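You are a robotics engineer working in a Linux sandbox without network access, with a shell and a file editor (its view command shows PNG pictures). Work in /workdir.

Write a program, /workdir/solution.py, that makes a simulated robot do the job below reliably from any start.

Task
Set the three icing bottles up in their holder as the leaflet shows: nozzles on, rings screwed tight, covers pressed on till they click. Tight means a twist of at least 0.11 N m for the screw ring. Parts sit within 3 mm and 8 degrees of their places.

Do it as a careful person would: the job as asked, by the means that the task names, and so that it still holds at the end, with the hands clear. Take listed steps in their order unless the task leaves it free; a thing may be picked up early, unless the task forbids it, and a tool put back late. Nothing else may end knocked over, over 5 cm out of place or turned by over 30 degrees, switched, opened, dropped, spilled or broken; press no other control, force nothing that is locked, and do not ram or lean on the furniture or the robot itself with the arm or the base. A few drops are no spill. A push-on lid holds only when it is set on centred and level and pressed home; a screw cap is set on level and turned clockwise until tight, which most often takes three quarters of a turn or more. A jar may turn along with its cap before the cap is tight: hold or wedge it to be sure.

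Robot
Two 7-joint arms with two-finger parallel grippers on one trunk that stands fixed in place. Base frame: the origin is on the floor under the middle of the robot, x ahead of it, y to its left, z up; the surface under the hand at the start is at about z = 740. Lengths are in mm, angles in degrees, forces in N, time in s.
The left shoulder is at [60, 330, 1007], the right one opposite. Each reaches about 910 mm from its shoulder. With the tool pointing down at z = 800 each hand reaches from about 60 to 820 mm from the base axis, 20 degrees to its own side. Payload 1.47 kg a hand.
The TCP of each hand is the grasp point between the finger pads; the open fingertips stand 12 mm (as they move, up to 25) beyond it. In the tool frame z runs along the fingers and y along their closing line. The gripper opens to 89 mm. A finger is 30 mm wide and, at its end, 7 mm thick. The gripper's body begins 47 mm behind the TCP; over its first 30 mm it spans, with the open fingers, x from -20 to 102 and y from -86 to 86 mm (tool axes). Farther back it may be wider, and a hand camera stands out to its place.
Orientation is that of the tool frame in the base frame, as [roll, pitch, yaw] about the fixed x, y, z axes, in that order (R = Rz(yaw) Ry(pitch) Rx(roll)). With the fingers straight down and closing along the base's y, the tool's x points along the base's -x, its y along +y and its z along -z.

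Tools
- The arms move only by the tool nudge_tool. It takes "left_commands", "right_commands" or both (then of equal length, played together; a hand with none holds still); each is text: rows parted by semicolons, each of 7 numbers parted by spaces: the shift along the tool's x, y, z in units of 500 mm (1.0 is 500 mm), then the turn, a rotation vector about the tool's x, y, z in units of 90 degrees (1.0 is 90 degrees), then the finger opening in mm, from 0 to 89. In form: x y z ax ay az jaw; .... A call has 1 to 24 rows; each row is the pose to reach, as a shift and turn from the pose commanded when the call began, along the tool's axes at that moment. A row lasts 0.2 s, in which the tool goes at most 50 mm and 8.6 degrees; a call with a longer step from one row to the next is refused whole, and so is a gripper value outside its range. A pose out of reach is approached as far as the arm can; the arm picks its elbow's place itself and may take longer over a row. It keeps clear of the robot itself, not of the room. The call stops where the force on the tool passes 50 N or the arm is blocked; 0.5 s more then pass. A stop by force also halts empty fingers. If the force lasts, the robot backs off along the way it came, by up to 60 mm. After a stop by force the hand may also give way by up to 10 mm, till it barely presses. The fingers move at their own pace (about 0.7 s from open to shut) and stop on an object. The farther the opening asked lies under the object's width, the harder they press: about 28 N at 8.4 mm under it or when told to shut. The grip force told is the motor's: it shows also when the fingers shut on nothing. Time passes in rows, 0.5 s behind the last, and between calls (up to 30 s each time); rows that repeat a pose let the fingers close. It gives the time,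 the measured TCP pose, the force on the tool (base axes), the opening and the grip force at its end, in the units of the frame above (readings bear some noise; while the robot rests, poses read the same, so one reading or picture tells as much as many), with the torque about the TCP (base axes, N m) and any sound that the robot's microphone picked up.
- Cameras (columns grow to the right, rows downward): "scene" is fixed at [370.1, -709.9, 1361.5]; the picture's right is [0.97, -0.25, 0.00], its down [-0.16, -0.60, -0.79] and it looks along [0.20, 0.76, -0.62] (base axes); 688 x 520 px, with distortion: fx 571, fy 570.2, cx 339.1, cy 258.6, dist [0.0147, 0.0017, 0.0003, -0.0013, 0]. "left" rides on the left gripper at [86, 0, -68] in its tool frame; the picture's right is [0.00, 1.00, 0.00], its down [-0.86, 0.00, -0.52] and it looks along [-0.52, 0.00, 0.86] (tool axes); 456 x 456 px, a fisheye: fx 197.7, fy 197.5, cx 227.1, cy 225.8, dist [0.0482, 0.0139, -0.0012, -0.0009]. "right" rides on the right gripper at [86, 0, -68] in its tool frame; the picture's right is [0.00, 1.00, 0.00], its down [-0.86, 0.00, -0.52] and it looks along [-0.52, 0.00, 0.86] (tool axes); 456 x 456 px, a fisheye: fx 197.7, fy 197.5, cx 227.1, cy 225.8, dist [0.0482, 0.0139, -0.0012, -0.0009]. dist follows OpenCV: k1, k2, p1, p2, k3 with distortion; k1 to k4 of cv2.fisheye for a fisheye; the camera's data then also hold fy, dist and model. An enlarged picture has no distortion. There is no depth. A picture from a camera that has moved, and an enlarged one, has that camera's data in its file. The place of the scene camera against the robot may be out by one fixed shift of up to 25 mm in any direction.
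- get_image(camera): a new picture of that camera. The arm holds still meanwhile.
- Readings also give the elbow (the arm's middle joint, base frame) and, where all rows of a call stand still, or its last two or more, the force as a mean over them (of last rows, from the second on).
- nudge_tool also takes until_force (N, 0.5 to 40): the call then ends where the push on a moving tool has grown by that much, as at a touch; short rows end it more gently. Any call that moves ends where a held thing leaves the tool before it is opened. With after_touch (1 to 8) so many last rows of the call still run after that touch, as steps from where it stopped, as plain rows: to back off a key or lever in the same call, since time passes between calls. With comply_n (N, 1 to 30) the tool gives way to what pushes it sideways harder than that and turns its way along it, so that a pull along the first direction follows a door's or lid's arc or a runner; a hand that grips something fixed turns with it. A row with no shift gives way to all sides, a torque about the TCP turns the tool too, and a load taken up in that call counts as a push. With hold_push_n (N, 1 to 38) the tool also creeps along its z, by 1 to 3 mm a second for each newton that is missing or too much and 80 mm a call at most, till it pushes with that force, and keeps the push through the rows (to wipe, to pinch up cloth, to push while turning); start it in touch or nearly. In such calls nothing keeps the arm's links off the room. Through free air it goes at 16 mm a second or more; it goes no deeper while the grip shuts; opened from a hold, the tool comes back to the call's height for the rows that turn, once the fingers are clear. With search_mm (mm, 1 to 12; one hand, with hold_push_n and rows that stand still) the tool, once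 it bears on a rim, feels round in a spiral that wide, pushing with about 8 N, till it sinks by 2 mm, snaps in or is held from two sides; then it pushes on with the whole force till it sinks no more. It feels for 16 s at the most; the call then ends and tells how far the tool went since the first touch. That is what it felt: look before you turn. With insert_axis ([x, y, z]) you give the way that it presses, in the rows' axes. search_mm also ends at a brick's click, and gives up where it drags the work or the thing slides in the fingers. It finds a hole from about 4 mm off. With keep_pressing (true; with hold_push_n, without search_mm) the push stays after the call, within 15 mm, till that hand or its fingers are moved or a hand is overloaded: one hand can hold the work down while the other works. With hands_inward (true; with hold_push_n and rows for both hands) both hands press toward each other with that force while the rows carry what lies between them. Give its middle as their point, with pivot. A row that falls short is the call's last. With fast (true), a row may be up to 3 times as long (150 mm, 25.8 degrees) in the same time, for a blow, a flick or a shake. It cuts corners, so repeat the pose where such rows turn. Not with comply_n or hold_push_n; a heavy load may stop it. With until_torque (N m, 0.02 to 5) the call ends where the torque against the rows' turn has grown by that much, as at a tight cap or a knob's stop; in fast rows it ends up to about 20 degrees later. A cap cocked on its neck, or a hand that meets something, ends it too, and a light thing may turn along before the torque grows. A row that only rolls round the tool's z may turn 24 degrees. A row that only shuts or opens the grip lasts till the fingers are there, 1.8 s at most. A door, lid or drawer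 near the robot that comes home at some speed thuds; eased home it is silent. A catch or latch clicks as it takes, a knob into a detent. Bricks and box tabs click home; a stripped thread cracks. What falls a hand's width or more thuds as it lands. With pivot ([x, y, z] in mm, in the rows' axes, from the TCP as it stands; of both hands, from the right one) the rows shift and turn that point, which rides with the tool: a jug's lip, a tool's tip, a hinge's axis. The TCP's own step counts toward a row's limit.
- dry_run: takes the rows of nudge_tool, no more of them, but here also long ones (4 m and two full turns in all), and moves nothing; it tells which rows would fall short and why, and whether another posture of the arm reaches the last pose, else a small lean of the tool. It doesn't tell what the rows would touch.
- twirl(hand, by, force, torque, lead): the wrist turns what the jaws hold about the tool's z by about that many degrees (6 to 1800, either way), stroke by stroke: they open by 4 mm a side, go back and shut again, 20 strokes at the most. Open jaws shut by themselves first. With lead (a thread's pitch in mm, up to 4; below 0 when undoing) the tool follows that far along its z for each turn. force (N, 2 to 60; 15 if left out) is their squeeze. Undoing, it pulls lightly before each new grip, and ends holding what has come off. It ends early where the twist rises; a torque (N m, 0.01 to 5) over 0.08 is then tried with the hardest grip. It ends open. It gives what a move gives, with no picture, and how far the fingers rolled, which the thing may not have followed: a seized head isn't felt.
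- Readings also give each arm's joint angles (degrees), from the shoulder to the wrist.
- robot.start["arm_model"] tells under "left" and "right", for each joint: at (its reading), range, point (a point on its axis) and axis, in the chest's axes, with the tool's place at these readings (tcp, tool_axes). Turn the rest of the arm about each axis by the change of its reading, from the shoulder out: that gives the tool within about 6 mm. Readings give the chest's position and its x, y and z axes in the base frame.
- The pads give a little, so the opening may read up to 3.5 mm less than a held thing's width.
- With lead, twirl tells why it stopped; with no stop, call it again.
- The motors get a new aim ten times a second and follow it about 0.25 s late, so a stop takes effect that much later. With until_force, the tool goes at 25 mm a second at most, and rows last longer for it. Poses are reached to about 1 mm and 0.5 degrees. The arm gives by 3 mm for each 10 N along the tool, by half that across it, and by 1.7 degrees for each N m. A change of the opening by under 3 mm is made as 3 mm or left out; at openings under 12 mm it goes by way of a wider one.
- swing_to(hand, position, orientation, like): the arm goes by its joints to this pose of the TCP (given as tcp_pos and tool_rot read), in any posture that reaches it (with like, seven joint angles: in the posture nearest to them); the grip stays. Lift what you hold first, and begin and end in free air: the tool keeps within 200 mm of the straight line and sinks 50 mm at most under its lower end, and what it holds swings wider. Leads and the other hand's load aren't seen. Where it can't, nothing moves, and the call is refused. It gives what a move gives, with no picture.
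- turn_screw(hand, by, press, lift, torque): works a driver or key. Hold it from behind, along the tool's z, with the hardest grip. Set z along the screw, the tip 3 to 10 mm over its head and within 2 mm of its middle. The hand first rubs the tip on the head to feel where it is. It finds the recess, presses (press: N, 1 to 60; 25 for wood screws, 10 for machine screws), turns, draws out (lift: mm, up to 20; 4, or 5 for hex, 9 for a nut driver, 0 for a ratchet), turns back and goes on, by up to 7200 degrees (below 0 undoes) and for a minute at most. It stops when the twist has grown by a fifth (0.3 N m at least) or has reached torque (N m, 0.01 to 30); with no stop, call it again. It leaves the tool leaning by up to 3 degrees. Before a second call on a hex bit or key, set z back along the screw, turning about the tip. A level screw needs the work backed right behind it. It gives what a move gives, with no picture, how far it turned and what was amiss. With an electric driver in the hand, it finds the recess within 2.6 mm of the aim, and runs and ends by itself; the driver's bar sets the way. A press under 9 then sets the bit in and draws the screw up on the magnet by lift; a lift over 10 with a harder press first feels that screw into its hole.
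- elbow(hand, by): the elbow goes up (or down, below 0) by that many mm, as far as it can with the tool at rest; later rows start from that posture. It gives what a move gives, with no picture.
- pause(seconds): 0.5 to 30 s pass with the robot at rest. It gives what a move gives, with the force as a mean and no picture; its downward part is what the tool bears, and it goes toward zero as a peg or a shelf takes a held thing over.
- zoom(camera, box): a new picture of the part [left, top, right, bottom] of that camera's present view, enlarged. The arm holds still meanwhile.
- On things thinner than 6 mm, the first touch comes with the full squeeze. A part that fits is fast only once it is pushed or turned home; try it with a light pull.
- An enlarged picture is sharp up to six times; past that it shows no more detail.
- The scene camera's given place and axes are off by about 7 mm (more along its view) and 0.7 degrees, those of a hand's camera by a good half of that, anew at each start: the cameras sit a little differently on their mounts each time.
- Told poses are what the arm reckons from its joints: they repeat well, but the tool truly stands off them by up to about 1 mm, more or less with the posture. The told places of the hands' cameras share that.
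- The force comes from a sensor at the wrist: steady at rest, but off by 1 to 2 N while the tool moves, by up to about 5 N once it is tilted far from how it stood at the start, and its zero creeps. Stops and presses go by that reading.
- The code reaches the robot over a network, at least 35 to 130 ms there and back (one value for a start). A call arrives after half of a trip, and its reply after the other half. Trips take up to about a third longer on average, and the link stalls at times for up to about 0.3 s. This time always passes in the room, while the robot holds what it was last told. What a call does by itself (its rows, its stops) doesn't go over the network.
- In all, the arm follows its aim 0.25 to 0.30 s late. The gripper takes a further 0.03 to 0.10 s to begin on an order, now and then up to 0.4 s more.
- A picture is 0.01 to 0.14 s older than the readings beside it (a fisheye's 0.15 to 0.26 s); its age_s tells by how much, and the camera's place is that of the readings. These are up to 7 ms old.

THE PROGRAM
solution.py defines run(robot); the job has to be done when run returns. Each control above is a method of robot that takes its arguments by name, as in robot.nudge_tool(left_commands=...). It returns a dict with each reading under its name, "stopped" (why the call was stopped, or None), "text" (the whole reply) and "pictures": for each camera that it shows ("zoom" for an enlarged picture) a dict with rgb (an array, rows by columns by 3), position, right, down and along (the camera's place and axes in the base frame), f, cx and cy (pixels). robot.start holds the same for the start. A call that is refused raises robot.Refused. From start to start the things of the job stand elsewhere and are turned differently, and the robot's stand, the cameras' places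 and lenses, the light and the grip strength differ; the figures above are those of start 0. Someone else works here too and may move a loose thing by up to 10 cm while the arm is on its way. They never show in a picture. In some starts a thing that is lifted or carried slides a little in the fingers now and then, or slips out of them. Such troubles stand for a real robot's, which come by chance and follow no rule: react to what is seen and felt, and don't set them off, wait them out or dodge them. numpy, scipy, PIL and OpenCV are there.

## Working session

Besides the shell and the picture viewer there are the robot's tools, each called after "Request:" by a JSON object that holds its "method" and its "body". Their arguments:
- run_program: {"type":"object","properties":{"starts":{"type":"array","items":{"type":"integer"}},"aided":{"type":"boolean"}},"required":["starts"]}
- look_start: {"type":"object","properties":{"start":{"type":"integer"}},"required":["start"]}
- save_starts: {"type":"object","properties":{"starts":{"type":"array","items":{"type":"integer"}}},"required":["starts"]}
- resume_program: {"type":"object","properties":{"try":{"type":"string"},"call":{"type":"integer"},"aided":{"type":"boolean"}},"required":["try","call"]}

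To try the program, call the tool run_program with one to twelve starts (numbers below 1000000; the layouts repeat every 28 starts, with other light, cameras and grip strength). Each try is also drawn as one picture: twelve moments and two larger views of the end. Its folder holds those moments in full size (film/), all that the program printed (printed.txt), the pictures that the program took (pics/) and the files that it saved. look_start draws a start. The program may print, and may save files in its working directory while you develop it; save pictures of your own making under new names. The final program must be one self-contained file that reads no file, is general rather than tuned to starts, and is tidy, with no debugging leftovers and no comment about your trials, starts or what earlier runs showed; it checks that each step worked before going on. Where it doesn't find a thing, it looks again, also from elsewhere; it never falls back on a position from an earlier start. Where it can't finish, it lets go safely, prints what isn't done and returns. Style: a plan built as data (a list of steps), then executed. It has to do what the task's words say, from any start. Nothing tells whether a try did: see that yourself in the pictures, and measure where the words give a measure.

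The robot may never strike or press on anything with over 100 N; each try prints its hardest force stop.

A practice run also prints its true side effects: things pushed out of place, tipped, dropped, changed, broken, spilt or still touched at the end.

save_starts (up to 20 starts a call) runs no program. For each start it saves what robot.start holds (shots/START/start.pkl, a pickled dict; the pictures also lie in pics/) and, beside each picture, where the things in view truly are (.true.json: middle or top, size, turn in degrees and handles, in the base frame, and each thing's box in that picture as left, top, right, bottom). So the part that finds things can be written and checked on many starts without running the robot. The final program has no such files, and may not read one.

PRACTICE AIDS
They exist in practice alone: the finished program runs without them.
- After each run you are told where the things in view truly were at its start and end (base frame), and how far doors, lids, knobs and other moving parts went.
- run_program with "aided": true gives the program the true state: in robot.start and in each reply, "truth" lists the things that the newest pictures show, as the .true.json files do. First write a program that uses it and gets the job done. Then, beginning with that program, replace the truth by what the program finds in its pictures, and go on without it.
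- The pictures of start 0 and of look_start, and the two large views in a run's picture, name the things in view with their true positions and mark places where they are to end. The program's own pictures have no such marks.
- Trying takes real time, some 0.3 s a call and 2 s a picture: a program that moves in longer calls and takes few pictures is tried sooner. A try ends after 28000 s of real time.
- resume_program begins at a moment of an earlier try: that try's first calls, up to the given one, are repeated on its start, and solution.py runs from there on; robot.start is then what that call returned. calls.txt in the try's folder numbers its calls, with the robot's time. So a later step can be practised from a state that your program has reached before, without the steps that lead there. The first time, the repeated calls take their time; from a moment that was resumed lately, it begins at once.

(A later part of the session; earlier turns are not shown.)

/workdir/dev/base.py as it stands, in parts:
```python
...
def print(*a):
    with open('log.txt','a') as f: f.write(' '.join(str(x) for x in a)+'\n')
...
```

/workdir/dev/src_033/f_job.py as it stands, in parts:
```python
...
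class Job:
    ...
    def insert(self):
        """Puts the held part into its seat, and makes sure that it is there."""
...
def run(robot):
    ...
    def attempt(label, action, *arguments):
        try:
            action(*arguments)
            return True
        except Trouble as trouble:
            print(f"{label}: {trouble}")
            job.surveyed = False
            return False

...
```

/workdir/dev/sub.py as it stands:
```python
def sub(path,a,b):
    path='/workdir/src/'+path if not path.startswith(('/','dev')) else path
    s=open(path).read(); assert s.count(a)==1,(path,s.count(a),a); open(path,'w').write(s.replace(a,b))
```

```bash
cd /workdir && cat src/a_head.py src/e_rig.py src/d_arm.py
```

```text
"""Sets three icing bottles up in their holder: bottles, nozzles, screw rings, covers.

Things are found by fitting their outlines to pictures of the hand cameras. Lengths are in mm,
angles in degrees, forces in N. A pose is a 4 x 4 matrix in the base frame; a round part has its
origin in the middle of its base and its z along its axis.
"""
from collections import Counter
from contextlib import suppress
from dataclasses import dataclass, field, replace
from functools import cached_property
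from itertools import islice, product

import cv2
import numpy as np
from scipy import ndimage
from scipy.spatial.transform import Rotation

HANDS = ("left", "right")
COLOURS = ("red", "blue", "green")
NOZZLE_OF = {"red": "round", "blue": "star", "green": "grass"}
TABLE = 740.0
AREA = np.array([[240.0, -440.0], [880.0, 460.0]])
UP = np.array([0.0, 0.0, 1.0])


class Trouble(Exception):
    """An attempt at a step has gone wrong."""


# ---------------------------------------------------------------- poses

def pose_of(position=(0, 0, 0), axes=np.eye(3)):
    pose = np.eye(4)
    pose[:3, :3], pose[:3, 3] = axes, position
    return pose


def turn(x=0.0, y=0.0, z=0.0):
    """The pose turned by this rotation vector."""
    return pose_of(axes=Rotation.from_rotvec([x, y, z], degrees=True).as_matrix())


def shifted(pose, shift):
    return pose_of(pose[:3, 3] + shift, pose[:3, :3])


def turned(pose, rotvec, centre):
    """The pose turned about a point by a rotation vector of the base frame."""
    return pose_of(centre) @ turn(*rotvec) @ pose_of(-np.asarray(centre)) @ pose


def tool_pose(position, heading, lean=0.0):
    """Fingers down and camera towards the heading; a lean tips the fingers that way too."""
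    return pose_of(position) @ turn(z=heading) @ turn(y=-lean) @ turn(x=180)


def place(pose, points):
    """Points given in the frame of the pose, in the frame outside."""
    return np.asarray(points) @ pose[:3, :3].T + pose[:3, 3]


def local(pose, points):
    """Points of the frame outside, in the frame of the pose."""
    return (np.asarray(points) - pose[:3, 3]) @ pose[:3, :3]


def rotvec_between(start, end):
    return Rotation.from_matrix(end[:3, :3] @ start[:3, :3].T).as_rotvec(degrees=True)


def length(vectors):
    return np.linalg.norm(vectors, axis=-1)


def unit(vectors):
    return vectors / np.maximum(length(vectors), 1e-9)[..., None]


def angle_between(first, second):
    return np.degrees(np.arctan2(length(np.cross(first, second)), first @ second))


def tilt_of(pose):
    return angle_between(pose[:3, 2], UP)


def heading_of(vector):
    return np.degrees(np.arctan2(vector[1], vector[0]))



# ---------------------------------------------------------------- the robot

MOST_ROWS = 24
GIVE = 0.62  # mm that the aim of a pressing arm goes on for each newton
MOST_STRAIN = 32.0  # mm that it may go on in all before the arm counts as blocked


class Rig:
    """The robot's controls, in terms of poses."""

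    def __init__(self, robot):
        self.robot = robot
        self.state = dict(robot.start)
        self.reply = robot.start
        self.arms = {hand: Arm(hand, robot.start) for hand in HANDS}
        self.lenses = {hand: robot.start["pictures"][hand] for hand in HANDS}
        self.mounts = {hand: np.linalg.inv(self.pose(hand)) @ camera_pose(self.lenses[hand])
                       for hand in HANDS}
        self.corrections = {hand: np.eye(4) for hand in HANDS}
        self.jaws = {hand: OPEN for hand in HANDS}
        self.unloaded = np.zeros(3)
        self.heard = ""

    def call(self, control, **arguments):
        try:
            self.reply = getattr(self.robot, control)(**arguments)
        except self.robot.Refused as refusal:
            raise Trouble(f"{control} was refused: {refusal}") from None
        self.state.update(self.reply)
        self.heard += str(self.reply.get("heard", ""))
        return self.reply

    def read(self, hand, name):
        return np.array(self.state[f"{hand}_{name}"], float)

    def pose(self, hand):
        axes = Rotation.from_euler("xyz", self.read(hand, "tool_rot"), degrees=True).as_matrix()
        return pose_of(self.read(hand, "tcp_pos"), axes)

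    def play(self, hand, poses, **options):
        """One call through these poses; gives the reason for a stop, if there was one."""
        back = np.linalg.inv(self.pose(hand))
        rows = []
        for pose in poses:
            step = back @ pose
            spin = Rotation.from_matrix(step[:3, :3]).as_rotvec(degrees=True)
            rows.append(" ".join(f"{v:.5f}" for v in (*step[:3, 3] / 500, *spin / 90, self.jaws[hand])))
        return self.call("nudge_tool", **{f"{hand}_commands": ";".join(rows)}, **options)["stopped"]

    def move(self, hand, *goals, stride=45.0, **options):
        """Straight moves from goal to goal; gives the reason for a stop, if there was one."""
        poses = [self.pose(hand)]
        for goal in goals:
            start = poses[-1]
            shift, spin = goal[:3, 3] - start[:3, 3], rotvec_between(start, goal)
            count = int(max(length(shift) / stride, length(spin) / 7.5)) + 1
            poses += [shifted(turned(start, spin * share, start[:3, 3]), shift * share)
                      for share in np.arange(1, count + 1) / count]
        for first in range(1, len(poses), MOST_ROWS):
            stopped = self.play(hand, poses[first:first + MOST_ROWS], **options)
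            if stopped:
                return stopped
        return None

    def spin(self, hand, angle, centre, **options):
        """Turns the tool clockwise, as seen from above, about the vertical through a point."""
        start = self.pose(hand)
        if tilt_of(start) > 175:
            angles = np.linspace(0, angle, int(abs(angle) / 23) + 2)[1:]
            return self.play(hand, [start @ turn(z=a) for a in angles], **options)
        angles = np.linspace(0, angle, int(abs(angle) / 7) + 2)[1:]
        return self.move(hand, *(turned(start, -a * UP, centre) for a in angles), **options)

    def tare(self, hand):
        """Forces and sounds count from here on."""
        self.heard, self.unloaded = "", self.read(hand, "ft_force")

    def force(self, hand):
        return self.read(hand, "ft_force") - self.unloaded

    def twist(self, hand, centre):
        """The torque against a clockwise turn about the vertical through a point, in N m. Its zero
        depends on how the tool stands."""
        lever = (self.pose(hand)[:3, 3] - centre) / 1000
        return (self.read(hand, "wrist_torque") + np.cross(lever, self.read(hand, "ft_force")))[2]

    @property
    def clicked(self):
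        return "snap" in self.heard or "click" in self.heard

    def bear(self, hand, push, till_click=False):
        """Presses straight down with this force. The arm gives sideways too, which is made up for."""
        start, strain = self.pose(hand), 0.0
        for _ in range(8):
            force, sunk = self.force(hand), start[2, 3] - self.pose(hand)[2, 3]
            deeper = np.clip(GIVE * (push - force[2]), -20, min(10, MOST_STRAIN - strain))
            if abs(deeper) < 1.55 or sunk > 7 or (not push and force[2] < 0) or (till_click and self.clicked):
                break
            self.play(hand, [shifted(start, (*0.12 * force[:2], -sunk - deeper))])
            strain += deeper

    def grip(self, hand, opening):
        """Opens or shuts the fingers; gives their width."""
        self.jaws[hand] = float(np.clip(opening, 0, OPEN))
        self.play(hand, [self.pose(hand)])
        return float(self.read(hand, "grip_width"))

    def swing(self, hand, goal, joints=None, halvings=2):
        """Goes through free air to a pose, with the elbow up. Where the robot finds no way, it goes in
        shorter legs, and at last straight."""
        arm = self.arms[hand]
        joints = arm.inverse([goal])[0][0] if joints is None else joints
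        angles = Rotation.from_matrix(goal[:3, :3]).as_euler("xyz", degrees=True)
        with suppress(Trouble):
            self.call("swing_to", hand=hand, position=goal[:3, 3].tolist(), orientation=angles.tolist(),
                      like=joints.tolist())
            return
        if halvings:
            midway = (self.read(hand, "joint angles") + joints)[None] / 2
            via = pose_of((self.pose(hand) + goal)[:3, 3] / 2, arm.forward(midway)[0][0, :3, :3])
            self.swing(hand, via, arm.inverse([via], midway)[0][0], halvings - 1)
            self.swing(hand, goal, joints, halvings - 1)
        elif stopped := self.move(hand, goal):
            raise Trouble(f"the arm was stopped: {stopped}")

    def look(self, hand, point, radius):
        """An enlarged picture of what lies within the radius around a point."""
        lens, camera = self.lenses[hand], self.pose(hand) @ self.mounts[hand]
        ray = local(camera, point)
        middle = np.arctan2(length(ray[:2]), ray[2])
        middle *= 1 + sum(k * middle ** (2 * i + 2) for i, k in enumerate(lens["dist"]))
        centre = lens["f"] * middle * unit(ray[:2]) + (lens["cx"], lens["cy"])
        size = len(lens["rgb"])
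        half = np.clip(lens["f"] * np.arctan(radius / length(ray)), size / 12, size / 4)
        centre = np.clip(centre, half, size - half)
        box = [int(v) for v in (*centre - half, *centre + half)]
        picture = self.call("zoom", camera=hand, box=box)["pictures"]["zoom"]
        return View(picture, self.corrections[hand], point, self.pose(hand), self.read(hand, "grip_width"))


# ---------------------------------------------------------------- arms

class Arm:
    """Kinematics of one arm, for many postures at once."""

    def __init__(self, hand, start):
        model = start["arm_model"][hand]
        chest = pose_of(start["chest position"], np.array(start["chest axes"]).T)
        self.side = 1 if hand == "left" else -1
        self.zero, self.range = np.array(model["at"]), np.array(model["range"])
        self.points = place(chest, model["point"])
        self.axes = unit(np.array(model["axis"]) @ chest[:3, :3].T)
        self.tool = chest @ pose_of(model["tcp"], np.array(model["tool_axes"]).T)
        self.shoulder = self.points[0]
        self.span = length(self.points[3] - self.shoulder) + length(self.points[5] - self.points[3])

    def forward(self, joints):
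        """Tool poses, joint points and joint axes."""
        chain = np.tile(np.eye(4), (len(joints), 1, 1))
        points, axes = [], []
        for point, axis, angle in zip(self.points, self.axes, (joints - self.zero).T):
            points.append(chain[:, :3, :3] @ point + chain[:, :3, 3])
            axes.append(chain[:, :3, :3] @ axis)
            link = np.tile(np.eye(4), (len(joints), 1, 1))
            link[:, :3, :3] = Rotation.from_rotvec(np.outer(angle, axis), degrees=True).as_matrix()
            link[:, :3, 3] = point - link[:, :3, :3] @ point
            chain = chain @ link
        return chain @ self.tool, np.stack(points, 1), np.stack(axes, 1)

    def inverse(self, poses, joints=None, rounds=30):
        """Postures with the elbow up for these tool poses, and whether each gets there."""
        poses = np.asarray(poses)
        if joints is None:
            wrist = poses[:, :3, 3] - 247 * poses[:, :3, 2] - self.shoulder
            joints = np.tile([0.0, 0, 0, 110, 0, 70, 0], (len(poses), 1))
            joints[:, 0] = -self.side * heading_of(wrist.T)
            tools = self.forward(joints)[0]
            twist = np.swapaxes(tools[:, :3, :3], 1, 2) @ poses[:, :3, :3]
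            joints[:, 6] = -self.side * heading_of([twist[:, 0, 0] + twist[:, 1, 1],
                                                    twist[:, 1, 0] - twist[:, 0, 1]])
        joints = np.array(joints, float)
        for left in range(rounds, -1, -1):
            tools, points, axes = self.forward(joints)
            spin = Rotation.from_matrix(poses[:, :3, :3] @ np.swapaxes(tools[:, :3, :3], 1, 2))
            error = np.hstack([poses[:, :3, 3] - tools[:, :3, 3], 200 * spin.as_rotvec()])
            if not left:
                break
            moves = np.concatenate([np.cross(axes, tools[:, None, :3, 3] - points), 200 * axes], 2)
            wish = np.zeros_like(joints)
            wish[:, 2] = -0.3 * np.radians(joints[:, 2]) * (left > rounds / 3)
            rest = error - np.einsum("nj,njk->nk", wish, moves)
            gram = np.swapaxes(moves, 1, 2) @ moves + 60 * np.eye(6)
            step = wish + (moves @ np.linalg.solve(gram, rest[..., None]))[..., 0]
            joints += np.degrees(step / np.maximum(1, np.abs(step).max(1) / 0.35)[:, None])
            joints[:, :6] = np.clip(joints[:, :6], self.range[:6, 0] + 4, self.range[:6, 1] - 4)
        joints[:, 6] = (joints[:, 6] + 180) % 360 - 180
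        return joints, (length(error) < 1.5) & (np.abs(joints[:, 6]) < self.range[6, 1] - 3)
```

```bash
cd /workdir && cat src/d_plan.py
```

```text
# ---------------------------------------------------------------- choosing grips and ways

@dataclass(frozen=True)
class Hold:
    """Where a part is gripped: its width there, and the heights on it that the fingertips reach
    when they come from its top (foot) or from its base (head)."""

    width: float
    foot: float
    head: float = 0.0
    play: float = 14.0

    @property
    def opening(self):
        return self.width + self.play

    def grip(self, lean, beyond=None):
        """The tool's pose in the part's frame. beyond is how far the pads reach past its axis."""
        if beyond is None:
            beyond = np.interp(90 - abs(90 - abs(lean)), (0, 15, 30, 45, 60, 90), (15, 20, 23, 21, 19, 15))
        tool, side = tool_pose((0, 0, 0), 0, lean), (1 if lean >= 0 else -1)
        corners = place(tool, [(x, 0, fingertip(self.width)) for x in (-15, 15)])
        height = self.foot - corners[:, 2].min() if abs(lean) < 115 else self.head - corners[:, 2].max()
        return shifted(tool, (side * (beyond - (side * corners[:, 0]).max()), 0, height))


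HOLDS = {"bottle": Hold(44, 44, 50), "ring": Hold(38, 4, 18), "cover": Hold(33.4, 4, 28),
         **{kind: Hold(21.5, 4, 20) for kind in NOZZLE_OF.values()}}
COLLAR = Hold(27.3, 19.8, play=7)
COVER_TOP = Hold(0, 41.7, play=0)
SPINS = np.array([turn(z=angle) for angle in range(0, 360, 15)])
LINK_RADIUS = 55.0
LEEWAY = 2.5  # mm and degrees by which limits are eased for a grip that has come out a little off its plan


@dataclass
class Stance:
    """A pose of the tool that an arm can take, with its posture and a cost."""

    hand: str
    pose: np.ndarray
    joints: np.ndarray
    cost: float = 0.0


def park_pose(arm):
    return tool_pose((arm.shoulder[0] + 210, arm.shoulder[1] + 210 * arm.side, 1010), 45 * arm.side)


def from_above(poses, leeway=0.0):
    """Those tool poses that can take a thing off a table or put it there."""
    x, y, z = np.degrees(np.arcsin(np.clip(poses[:, 2, :3], -1, 1))).T
    return poses[(x > -38 - leeway) & (np.abs(y) < 17.5 + leeway) & (z < -25 + leeway)]


def flatness(poses):
    """The cost of tool poses that lean so far as to bring the hand close to the table."""
    return 15 * ((poses[:, 2, 2] > -0.64) | (poses[:, 2, 0] < -0.45))


class Planner:
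    """Rates poses of the hands among the things on the table."""

    def __init__(self, arms, things):
        self.arms, self.things = arms, things
        self.bounds = np.array([[np.inf, np.inf], [-np.inf, -np.inf]])

    def standing(self, without=None):
        return [thing for thing in self.things if thing.pose is not None and thing is not without]

    def note_bounds(self):
        """Widens the stretch of table that is known to bear nothing but the things of the job."""
        for thing in self.standing():
            points = thing.points[:, :2]
            self.bounds = np.array([np.minimum(self.bounds[0], points.min(0)),
                                    np.maximum(self.bounds[1], points.max(0))])

    def ceiling(self, without=None):
        """The height above which the way is free."""
        return max([TABLE + 102, *(thing.points[:, 2].max() for thing in self.standing(without))]) + 12

    def surroundings(self, points):
        """How high unknown things may stand under each point: beyond the bounds they are taken to
        rise as steeply as a leaning leaflet."""
        x, y = points[..., 0], points[..., 1]
        sideways = np.maximum(y - self.bounds[1, 1], self.bounds[0, 1] - y)
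        return TABLE + (np.maximum(x - self.bounds[1, 0], np.minimum(sideways, x - 330)) - 22) / 0.58

    def gaps(self, hand, points, without):
        """How near each row of points comes to each thing, to the surroundings and to the arms."""
        gaps = [thing.shape.distance(local(thing.pose, points)) for thing in self.standing(without)]
        gaps.append(0.5 * (points[..., 2] - self.surroundings(points)))
        other = self.arms[HANDS[hand == "left"]]
        ends = other.shoulder[:2], park_pose(other)[:2, 3]
        share = np.clip((points[..., :2] - ends[0]) @ unit(ends[1] - ends[0]), 0, length(ends[1] - ends[0]))
        gaps.append(length(points[..., :2] - ends[0] - share[..., None] * unit(ends[1] - ends[0])) - 130)
        gaps.append(length(points[..., :2] - self.arms[hand].shoulder[:2]) - 85)
        return np.array([gap.min(-1) for gap in gaps])

    def links(self, hand, joints):
        """Middles of balls that cover the wrist and the forearm."""
        tools, points, _ = self.arms[hand].forward(joints)
        wrist = [tools[:, :3, 3] - depth * tools[:, :3, 2] for depth in (185, 247)]
        forearm = [points[:, 5] + share * (points[:, 3] - points[:, 5]) for share in (0, 0.15, 0.3)]
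        return np.stack(wrist + forearm, 1)

    def link_gaps(self, hand, joints, without):
        links = self.links(hand, joints)
        return np.vstack([self.gaps(hand, links, without), links[..., 2].min(1) - TABLE]) - LINK_RADIUS

    def arm_clear(self, hand, pose, joints, without):
        """Whether the arm, going on from this posture, gets to the pose and keeps off everything."""
        joints, reached = self.arms[hand].inverse([pose], [joints], 14)
        return reached[0] and self.link_gaps(hand, joints, without).min() > 0

    def lifts(self, hand, poses, joints, hang, without):
        """How far each pose must rise for the arm, and what hangs below the TCP, to be above all."""
        corners = np.vstack(hand_solids(OPEN) + hand_solids(20)).reshape(-1, 3)
        lowest = np.minimum((poses[:, 2, :3] @ corners.T).min(1), -hang) + poses[:, 2, 3]
        lowest = np.minimum(lowest, self.links(hand, joints)[..., 2].min(1) - LINK_RADIUS)
        return self.ceiling(without) - lowest

    def rate(self, hand, poses, opening, hang=0.0, without=None, leeway=0.0):
        """The cost of each pose (infinite where it can't be had) and the posture for it."""
        arm, costs, joints = self.arms[hand], np.full(len(poses), np.inf), np.zeros((len(poses), 7))
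        cloud, tips = hand_points(opening)
        points = np.einsum("nij,pj->npi", poses[:, :3, :3], cloud) + poses[:, None, :3, 3]
        gaps = np.vstack([self.gaps(hand, points, without), points[:, ~tips, 2].min(1) - TABLE - 8])
        free = np.flatnonzero((gaps.min(0) > 2 - leeway) & (points[:, tips, 2].min(1) > TABLE + 2.4 - leeway))
        if not len(free):
            return costs, joints
        poses = poses[free]
        joints[free], reached = arm.inverse(poses)
        link_gaps = self.link_gaps(hand, joints[free], without)
        raised = poses.copy()
        raised[:, 2, 3] += np.maximum(self.lifts(hand, poses, joints[free], hang, without), 0)
        upper, reached_above = arm.inverse(raised, joints[free], 14)
        stretch = np.max([length(arm.forward(q)[1][:, 5] - arm.shoulder) for q in (joints[free], upper)], 0)
        cost = (8 * np.exp(-gaps[:, free] / 7).sum(0) + 8 * np.exp(-np.maximum(link_gaps, 0) / 20).sum(0)
                + 8 * np.exp((stretch - arm.span) / 18) + (joints[free, 6] / 130) ** 4 + (joints[free, 4] / 110) ** 4
                + (np.minimum(joints[free, 5] - 20, 0) / 45) ** 2 + (np.maximum(joints[free, 5] - 110, 0) / 30) ** 2
                + (np.maximum(joints[free, 3] - 145, 0) / 20) ** 2)
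        sound = (reached & reached_above & (link_gaps.min(0) > 5 - leeway) & (stretch < arm.span - 5 + leeway)
                 & (np.abs(joints[free, 6]) < 162 + leeway) & (np.abs(upper - joints[free]).max(1) < 70 + leeway))
        costs[free[sound]] = cost[sound]
        return costs, joints

    def best(self, hand, poses, opening, hang=0.0, without=None, extra=0.0, leeway=0.0):
        """The cheapest of the poses; its cost is infinite if none will do."""
        if not len(poses):
            return Stance(hand, None, None, np.inf)
        costs, joints = self.rate(hand, poses, opening, hang, without, leeway)
        index = (costs + extra).argmin()
        return Stance(hand, poses[index], joints[index], (costs + extra)[index])

    def putting(self, hand, part, grip, goal, leeway=0.0):
        """How to put the gripped part at the goal; grip is the tool's pose in the part's frame."""
        poses, bottom = goal @ SPINS @ grip, place(goal, part.shape.hull)[:, 2].min()
        on_table = bottom < TABLE + 1 or tilt_of(goal) > 10
        poses = from_above(poses, leeway) if on_table else poses
        hang = (poses[:, 2, 3] - bottom).max(initial=0)
        return self.best(hand, poses, HOLDS[part.kind].opening, hang, part, on_table * flatness(poses), leeway)

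    def transfer(self, part, goal):
        """The best way to take the part such that the same grip puts it at the goal."""
        hold, raised = HOLDS[part.kind], part.points[:, 2].min() > TABLE + 20
        reaches = (15, 12, 9, 6) if raised or part.lying or replace(part, pose=goal).lying else (None,)
        best = Stance(None, None, None, np.inf)
        for lean in range(-168, 181, 12):
            sets = [part.pose @ SPINS @ hold.grip(lean, beyond) for beyond in reaches]
            sets = sets if raised else [from_above(poses) for poses in sets]
            poses = np.vstack(sets)
            if not len(poses) or (goal @ SPINS @ hold.grip(lean))[:, 2, 2].min() > 0.25:
                continue
            shallow = np.repeat([(15 - (beyond or 15)) ** 2 / 20 for beyond in reaches], [len(s) for s in sets])
            awkward = shallow + flatness(poses) + 8 + np.abs(poses[:, 2, :3]) @ (5, 8, -8)
            for hand in HANDS:
                taking = self.best(hand, poses, hold.opening, poses[0, 2, 3] - part.points[:, 2].min(), extra=awkward)
                if taking.cost < best.cost:
                    taking.cost += self.putting(hand, part, np.linalg.inv(part.pose) @ taking.pose, goal).cost
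                    best = min(best, taking, key=lambda stance: stance.cost)
        return best

    def shortfall(self, points, margin, without):
        """How far each row of points must rise to pass over all that is within the margin of it."""
        floor = np.maximum(self.surroundings(points), TABLE)
        for thing in self.standing(without):
            level = points * (1, 1, 0) + thing.middle[2] * UP
            near = thing.shape.distance(local(thing.pose, level)) < margin
            floor[near] = np.maximum(floor[near], thing.points[:, 2].max())
        return (floor - points[..., 2]).max(-1)

    def low_way(self, start, end, part):
        """Poses for carrying a part from over one stance to over another, no higher than what lies
        between them needs; None if the arm can't follow them."""
        arm, ends = self.arms[start.hand], np.array([start.pose[:3, 3], end.pose[:3, 3]])
        count = int(max(length(ends[1] - ends[0]) / 25, np.abs(end.joints - start.joints).max() / 6)) + 3
        joints = np.linspace(start.joints, end.joints, count)
        poses = arm.forward(joints)[0]
        poses[:, :3, 3], poses[0], poses[-1] = np.linspace(*ends, count), start.pose, end.pose
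        cloud = np.vstack([hand_points(HOLDS[part.kind].width)[0], local(start.pose, part.points)])
        points = np.einsum("nij,pj->npi", poses[:, :3, :3], cloud) + poses[:, None, :3, 3]
        links = self.links(start.hand, arm.inverse(poses, joints, 8)[0]) - LINK_RADIUS * UP
        heights = poses[:, 2, 3] + 18 + np.maximum(self.shortfall(points, 22, part),
                                                   self.shortfall(links, LINK_RADIUS + 15, part))
        heights[[0, -1]] = np.maximum(heights[[0, -1]], ends[:, 2])
        heights = np.minimum(np.maximum.accumulate(heights), np.maximum.accumulate(heights[::-1])[::-1])
        poses[:, 2, 3] = (heights - 25 * np.abs(np.subtract.outer(range(count), range(count)))).max(1)
        joints, reached = arm.inverse(poses, joints)
        clear = self.link_gaps(start.hand, joints, part).min() > 0
        return list(poses) if reached.all() and clear and np.abs(np.diff(joints, axis=0)).max() < 20 else None

    def free_spots(self, part, count):
        """Places in easy reach of both arms where there is most room on the table."""
        grid = table_grid(TABLE + 10)[::3, ::3].reshape(-1, 3)
        grid = grid[(grid[:, :2] > self.bounds[0] + 30).all(1) & (grid[:, :2] < self.bounds[1] - 30).all(1)]
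        room = np.min([thing.shape.distance(local(thing.pose, grid)) for thing in self.standing(part)], 0)
        worth = np.minimum(room, part.shape.size + 55) - 0.12 * length(grid[:, :2] - (470, 0))
        worth[room < part.shape.size + 10] = -np.inf
        for _ in range(count):
            if np.isfinite(worth.max()):
                spot = grid[worth.argmax()]
                worth[length(grid - spot) < 90] = -np.inf
                yield spot - 10 * UP

    def stopovers(self, part, spot, rests):
        for rest in rests:
            for heading in range(0, 360, 45) if rest[0] % 180 else [0]:
                yield resting_pose(part.shape, rest, spot, heading)

    def refuges(self, hand, part, grip):
        """Poses in which the gripped part can be put on the table, one for each free place. Those in
        which it stays come first, then those from which it tips over."""
        tipping = [(tilt, 6 - place(turn(y=tilt), part.shape.hull)[:, 2].min()) for tilt in range(15, 180, 25)]
        for rests, spot in product((part.shape.rests, tipping), list(self.free_spots(part, 5))):
            yield from islice((goal for goal in self.stopovers(part, spot, rests)
                               if np.isfinite(self.putting(hand, part, grip, goal).cost)), 1)

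    def route(self, part, goal):
        """How to take the part and where to put it next: the goal, or else a place on the table
        from which the goal is in easy reach. None if there is no such way."""
        direct = self.transfer(part, goal)
        best, origin = (direct.cost, direct, goal), part.pose
        rests = [rest for rest in part.shape.rests if rest[0] <= tilt_of(origin) + 20 and rest[0] < 180]
        for spot in self.free_spots(part, 3):
            if best[0] < 30:
                break
            for stopover in self.stopovers(part, spot, rests):
                first = self.transfer(part, stopover)
                if first.cost + 10 < best[0]:
                    part.pose = stopover
                    total = first.cost + self.transfer(part, goal).cost
                    part.pose = origin
                    best = min(best, (total, first, stopover), key=lambda way: way[0])
        return best[1:] if np.isfinite(best[0]) else None

    def outlets(self, part):
        """The headings in which a part can slide, each with the cost of the best place that way, by its
        room and its reach, and the steps till there."""
        for heading in range(0, 360, 10):
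            steps = np.outer(range(0, 301, 20), turn(z=heading)[:3, 0])
            room = np.min([thing.shape.distance(local(thing.pose, part.points + steps[:, None])).min(1)
                           for thing in self.standing(part)], 0)
            ends = (part.middle + steps)[:, :2]
            far = np.min([length(ends - arm.shoulder[:2]) for arm in self.arms.values()], 0)
            costs = length(steps) / 20 + np.maximum(35 - room, 0) + np.maximum(far - 650, 0) / 3
            good = ((np.minimum.accumulate(room) > min(room[0], 4) - 2) & (length(steps) > 30)
                    & (ends > self.bounds[0] + 15).all(1) & (ends < self.bounds[1] - 15).all(1))
            if good.any():
                last = np.where(good, costs, np.inf).argmin()
                yield heading, costs[last], steps[:last + 1]

    def pushing(self, part):
        """How the shut fingers can push a part into the open: the stance behind it, and the shift."""
        hull, ways = part.points, []
        for (heading, cost, steps), side, lean, offset in product(self.outlets(part), range(0, 360, 45),
                                                                  range(-12, 49, 12), (-8, 0, 8)):
            lane = pose_of((*part.middle[:2], hull[:, 2].min() + 4)) @ turn(z=heading)
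            body, tool = local(lane, hull), tool_pose((0, 0, 0), side, lean)
            tip = place(tool, fingertip(0) * UP)
            fingers = place(tool, hand_points(0)[0])
            bottom = fingers[:, 2].min()
            front = fingers[fingers[:, 2] < bottom + body[:, 2].max() + 10, 0].max()
            start = lane @ shifted(tool, (body[:, 0].min() - front - 5, offset - tip[1], -bottom))
            ways.append((cost + abs(offset) / 2 + abs(lean) / 12 + 6 * (side % 90 > 0) + 4 * (side % 180 == 0),
                         start, steps))
        offers = []
        for hand in HANDS if ways else ():
            costs, joints = self.rate(hand, np.array([start for _, start, _ in ways]), 0)
            offers += [(Stance(hand, start, posture, cost + extra), steps)
                       for cost, posture, (extra, start, steps) in zip(costs, joints, ways) if np.isfinite(cost)]
        for stance, steps in sorted(offers, key=lambda offer: offer[0].cost):
            poses = np.array([shifted(stance.pose, step) for step in steps])
            if np.isfinite(self.rate(stance.hand, poses, 0, without=part)[0]).all():
                return stance, steps[-1] + 5 * unit(steps[-1])
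        part.missed_at.append(part.middle)
        raise Trouble(f"no arm can bring the {part} to its place")

    def sweep(self, ring, hold):
        """The widest turn that a hand can give the ring: the stance it begins in, and its angle."""
        best, headings = (0, None), np.arange(360, -360, -10)
        upright = pose_of(ring.pose[:3, 3])
        for lean, hand in product((0, 15, 25, 35, 45), HANDS):
            poses = np.array([upright @ turn(z=heading) @ hold.grip(lean) for heading in headings[:36]])
            costs, joints = self.rate(hand, poses, hold.opening, without=ring)
            for first in np.flatnonzero(np.isfinite(costs)):
                last = first
                while (last - first < 35 and np.isfinite(costs[(last + 1) % 36])
                       and np.abs(joints[(last + 1) % 36] - joints[last % 36]).max() < 25):
                    last += 1
                    arc = np.arange(first, last + 1) % 36
                    worth = min(last - first, 32 if lean == 0 else 10) / (costs[arc].max() + 10)
                    if worth > best[0] and last - first >= 3:
                        best = (worth, Stance(hand, poses[first], joints[first], costs[first]), 10 * (last - first))
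        if not best[0]:
            raise Trouble(f"no arm can turn the {ring}")
        return best[1:]
```

```bash
cd /workdir && python3 - <<'E'
import sys; sys.path.insert(0,'dev')
from sub import sub
sub('f_job.py','''        except Trouble as trouble:
            print(f"{label}: {trouble}")''','''        except (Trouble, ValueError) as trouble:
            print(f"{label}: {trouble}")''')
E
python3 dev/build.py final && python3 dev/lint.py | grep -v "unused local"; awk 'length>120' solution.py | wc -l; wc -l solution.py; grep -n "open(\|truth\|pickle\|savez\|imwrite\|print(" solution.py; cp solution.py dev/final_034.py; diff dev/final_031.py solution.py; cat src/b_shapes.py | head -120
```

```text
1765 lines
unused def run
unused global run
0
1765 solution.py
1754:            print(f"{label}: {trouble}")
1765:    print("Not done: " + ", ".join(map(str, undone())) if undone() else "All done.")
772a773
> LEEWAY = 2.5  # mm and degrees by which limits are eased for a grip that has come out a little off its plan
789c790
< def from_above(poses):
---
> def from_above(poses, leeway=0.0):
791c792,793
<     return poses[(poses[:, 2, 2] < -0.42) & (np.abs(poses[:, 2, 1]) < 0.3) & (poses[:, 2, 0] > -0.62)]
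---
>     x, y, z = np.degrees(np.arcsin(np.clip(poses[:, 2, :3], -1, 1))).T
>     return poses[(x > -38 - leeway) & (np.abs(y) < 17.5 + leeway) & (z < -25 + leeway)]
861c863
<     def rate(self, hand, poses, opening, hang=0.0, without=None):
---
>     def rate(self, hand, poses, opening, hang=0.0, without=None, leeway=0.0):
867c869
<         free = np.flatnonzero((gaps.min(0) > 2) & (points[:, tips, 2].min(1) > TABLE + 2.4))
---
>         free = np.flatnonzero((gaps.min(0) > 2 - leeway) & (points[:, tips, 2].min(1) > TABLE + 2.4 - leeway))
881,882c883,884
<         sound = (reached & reached_above & (link_gaps.min(0) > 5) & (stretch < arm.span - 5)
<                  & (np.abs(joints[free, 6]) < 162) & (np.abs(upper - joints[free]).max(1) < 70))
---
>         sound = (reached & reached_above & (link_gaps.min(0) > 5 - leeway) & (stretch < arm.span - 5 + leeway)
>                  & (np.abs(joints[free, 6]) < 162 + leeway) & (np.abs(upper - joints[free]).max(1) < 70 + leeway))
886c888
<     def best(self, hand, poses, opening, hang=0.0, without=None, extra=0.0):
---
>     def best(self, hand, poses, opening, hang=0.0, without=None, extra=0.0, leeway=0.0):
890c892
<         costs, joints = self.rate(hand, poses, opening, hang, without)
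---
>         costs, joints = self.rate(hand, poses, opening, hang, without, leeway)
894c896
<     def putting(self, hand, part, grip, goal):
---
>     def putting(self, hand, part, grip, goal, leeway=0.0):
898c900
<         poses = from_above(poses) if on_table else poses
---
>         poses = from_above(poses, leeway) if on_table else poses
900c902
<         return self.best(hand, poses, HOLDS[part.kind].opening, hang, part, on_table * flatness(poses))
---
>         return self.best(hand, poses, HOLDS[part.kind].opening, hang, part, on_table * flatness(poses), leeway)
1315c1317
<         stance = self.planner.putting(self.hand, self.held, self.grip, goal)
---
>         stance = self.planner.putting(self.hand, self.held, self.grip, goal, LEEWAY)
1731c1733
< ATTEMPTS = 8
---
> ATTEMPTS = 12
1751c1753
<         except Trouble as trouble:
---
>         except (Trouble, ValueError) as trouble:

# ---------------------------------------------------------------- shapes

def along_path(corners, spacing):
    """Evenly spread points on a polyline, with its direction there."""
    points, directions = [], []
    for a, b in zip(corners[:-1], corners[1:]):
        count = max(1, round(length(b - a) / spacing))
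        points += [a + (b - a) * (i + 0.5) / count for i in range(count)]
        directions += [(b - a) / count] * count
    return np.array(points), np.array(directions)


def circle(radius, height, spacing, centre=(0.0, 0.0)):
    angles = np.linspace(0, 2 * np.pi, max(8, round(2 * np.pi * radius / spacing)) + 1)
    corners = np.column_stack([centre[0] + radius * np.cos(angles), centre[1] + radius * np.sin(angles),
                               np.full(len(angles), height)])
    return corners[:-1], np.cross(UP, corners[:-1] - (*centre, height)) * angles[1]


def revolve(profile, angles):
    """The points of a profile of (radius, height), turned about z by the angles (radians)."""
    return np.column_stack([profile[:, 0] * np.cos(angles), profile[:, 0] * np.sin(angles), profile[:, 1]])


class Round:
    """A solid of revolution, from profiles of (radius, height).

    rims are the circles that show as edges, paint is the stretch of heights that bears its colour, spout
    tells whether that colour shows at its top too, rests are the ways it can lie on a table, as (tilt,
    height of its origin), the usual one first.
    """

    def __init__(self, outside, bore, rims, paint, rests, spout=False):
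        self.outside, self.bore = np.array(outside, float), np.array(bore, float)
        self.paint, self.rests, self.spout = paint, rests, spout
        self.radius, self.height = self.outside.max(0)
        self.middle = np.array([0, 0, self.height / 2])
        self.size = np.hypot(self.radius, self.height / 2)
        wall, slope = along_path(self.outside, 2.5)
        self.wall, self.slope = wall[slope[:, 1] > 0.1], slope[slope[:, 1] > 0.1]
        self.rims = [np.vstack(v) for v in zip(*(circle(r, h, 3.0) for r, h in rims))]
        self.hull = np.vstack([circle(r, h, 5.0)[0] for r, h in self.outside])

    def radius_at(self, heights):
        return np.interp(heights, self.outside[:, 1], self.outside[:, 0], -1, -1)

    def contains(self, points):
        radius, height = length(points[..., :2]), points[..., 2]
        bore = np.interp(height, self.bore[:, 1], self.bore[:, 0], -1, -1)
        return (radius < self.radius_at(height) - 0.3) & (radius > bore + 0.3)

    def distance(self, points):
        """About how far the points lie outside."""
        height = np.clip(points[..., 2], 0.01, self.height - 0.01)
        widest = np.maximum.accumulate(self.outside[::-1, 0])[::-1]
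        out = length(points[..., :2]) - np.interp(height, self.outside[:, 1], widest)
        return outside_by(np.stack([out, np.abs(points[..., 2] - self.height / 2) - self.height / 2], -1))

    def edges(self, eye):
        """Points and steps of the outline and the rims, for an eye at this place."""
        radius, height = self.wall.T
        cosine = (radius + self.slope[:, 0] / self.slope[:, 1] * (eye[2] - height)) / length(eye[:2])
        grazed = np.abs(cosine) < 1
        points, steps = [self.rims[0]], [self.rims[1]]
        for side in (-1, 1):
            angles = np.arctan2(eye[1], eye[0]) + side * np.arccos(cosine[grazed])
            points.append(revolve(self.wall[grazed], angles))
            steps.append(revolve(self.slope[grazed], angles))
        return np.vstack(points), np.vstack(steps)

    def painted(self, eye):
        """The coloured patches on the side of the eye, as points."""
        wall = self.wall[(self.wall[:, 1] > self.paint[0]) & (self.wall[:, 1] < self.paint[1])] - (1.0, 0)
        side = np.vstack([revolve(wall, np.arctan2(eye[1], eye[0]) + a) for a in (-0.8, -0.3, 0.3, 0.8)])
        return [side, circle(2, self.height, 1)[0]] if self.spout else [side]


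class Pile:
    """Parts that stand on one another, as one shape in the frame of one of them."""

    def __init__(self, parts, frame):
        self.pieces = [(part.shape, local(frame.pose, part.pose[:3, 3])) for part in parts]
        hull = np.vstack([shape.hull + origin for shape, origin in self.pieces])
        self.middle = (hull.min(0) + hull.max(0)) / 2
        self.size = length(hull - self.middle).max()

    def contains(self, points):
        return np.any([shape.contains(points - origin) for shape, origin in self.pieces], 0)

    def edges(self, eye):
        edges = [(*shape.edges(eye - origin), origin) for shape, origin in self.pieces]
        return np.vstack([points + origin for points, _, origin in edges]), np.vstack([edge[1] for edge in edges])


class Holder:
    """The block with three holes and a colour tag beside each; its origin is on the table."""

    half = np.array([127.5, 42.5, 15.0])
    middle = np.array([0.0, 0.0, 15.0])
    size = length(half)
    holes = {"red": np.array([-85.0, 0, 6]), "blue": np.array([0.0, 0, 6]), "green": np.array([85.0, 0, 6])}
    tag = np.array([0.0, -33.5, 24.0])
    top_spots = np.array([(x, y, 30.0) for x, y in product(np.linspace(-112, 112, 9), (-28, 0, 28))])

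    def __init__(self):
        square = np.array([[-1, -1, 0], [1, -1, 0], [1, 1, 0], [-1, 1, 0], [-1, -1, 0]], float)
        lines = [along_path(square * self.half + (0, 0, height), 7.0) for height in (0.8, 29.3)]
        for hole in self.holes.values():
            lines.append(along_path(square * (18, 5.5, 0) + hole + self.tag, 5.0))
            lines.append(circle(22.8, 29.4, 5.0, hole[:2]))
        self.rims = [np.vstack(v) for v in zip(*lines)]
        self.hull = self.rims[0]

    def contains(self, points):
        from_hole = np.hypot((points[..., 0] + 42.5) % 85 - 42.5, points[..., 1])
        return (self.distance(points) < -0.3) & ((from_hole > 23.1) | (points[..., 2] < 5.5))

    def distance(self, points):
        return outside_by(np.abs(points - self.middle) - self.half)
```

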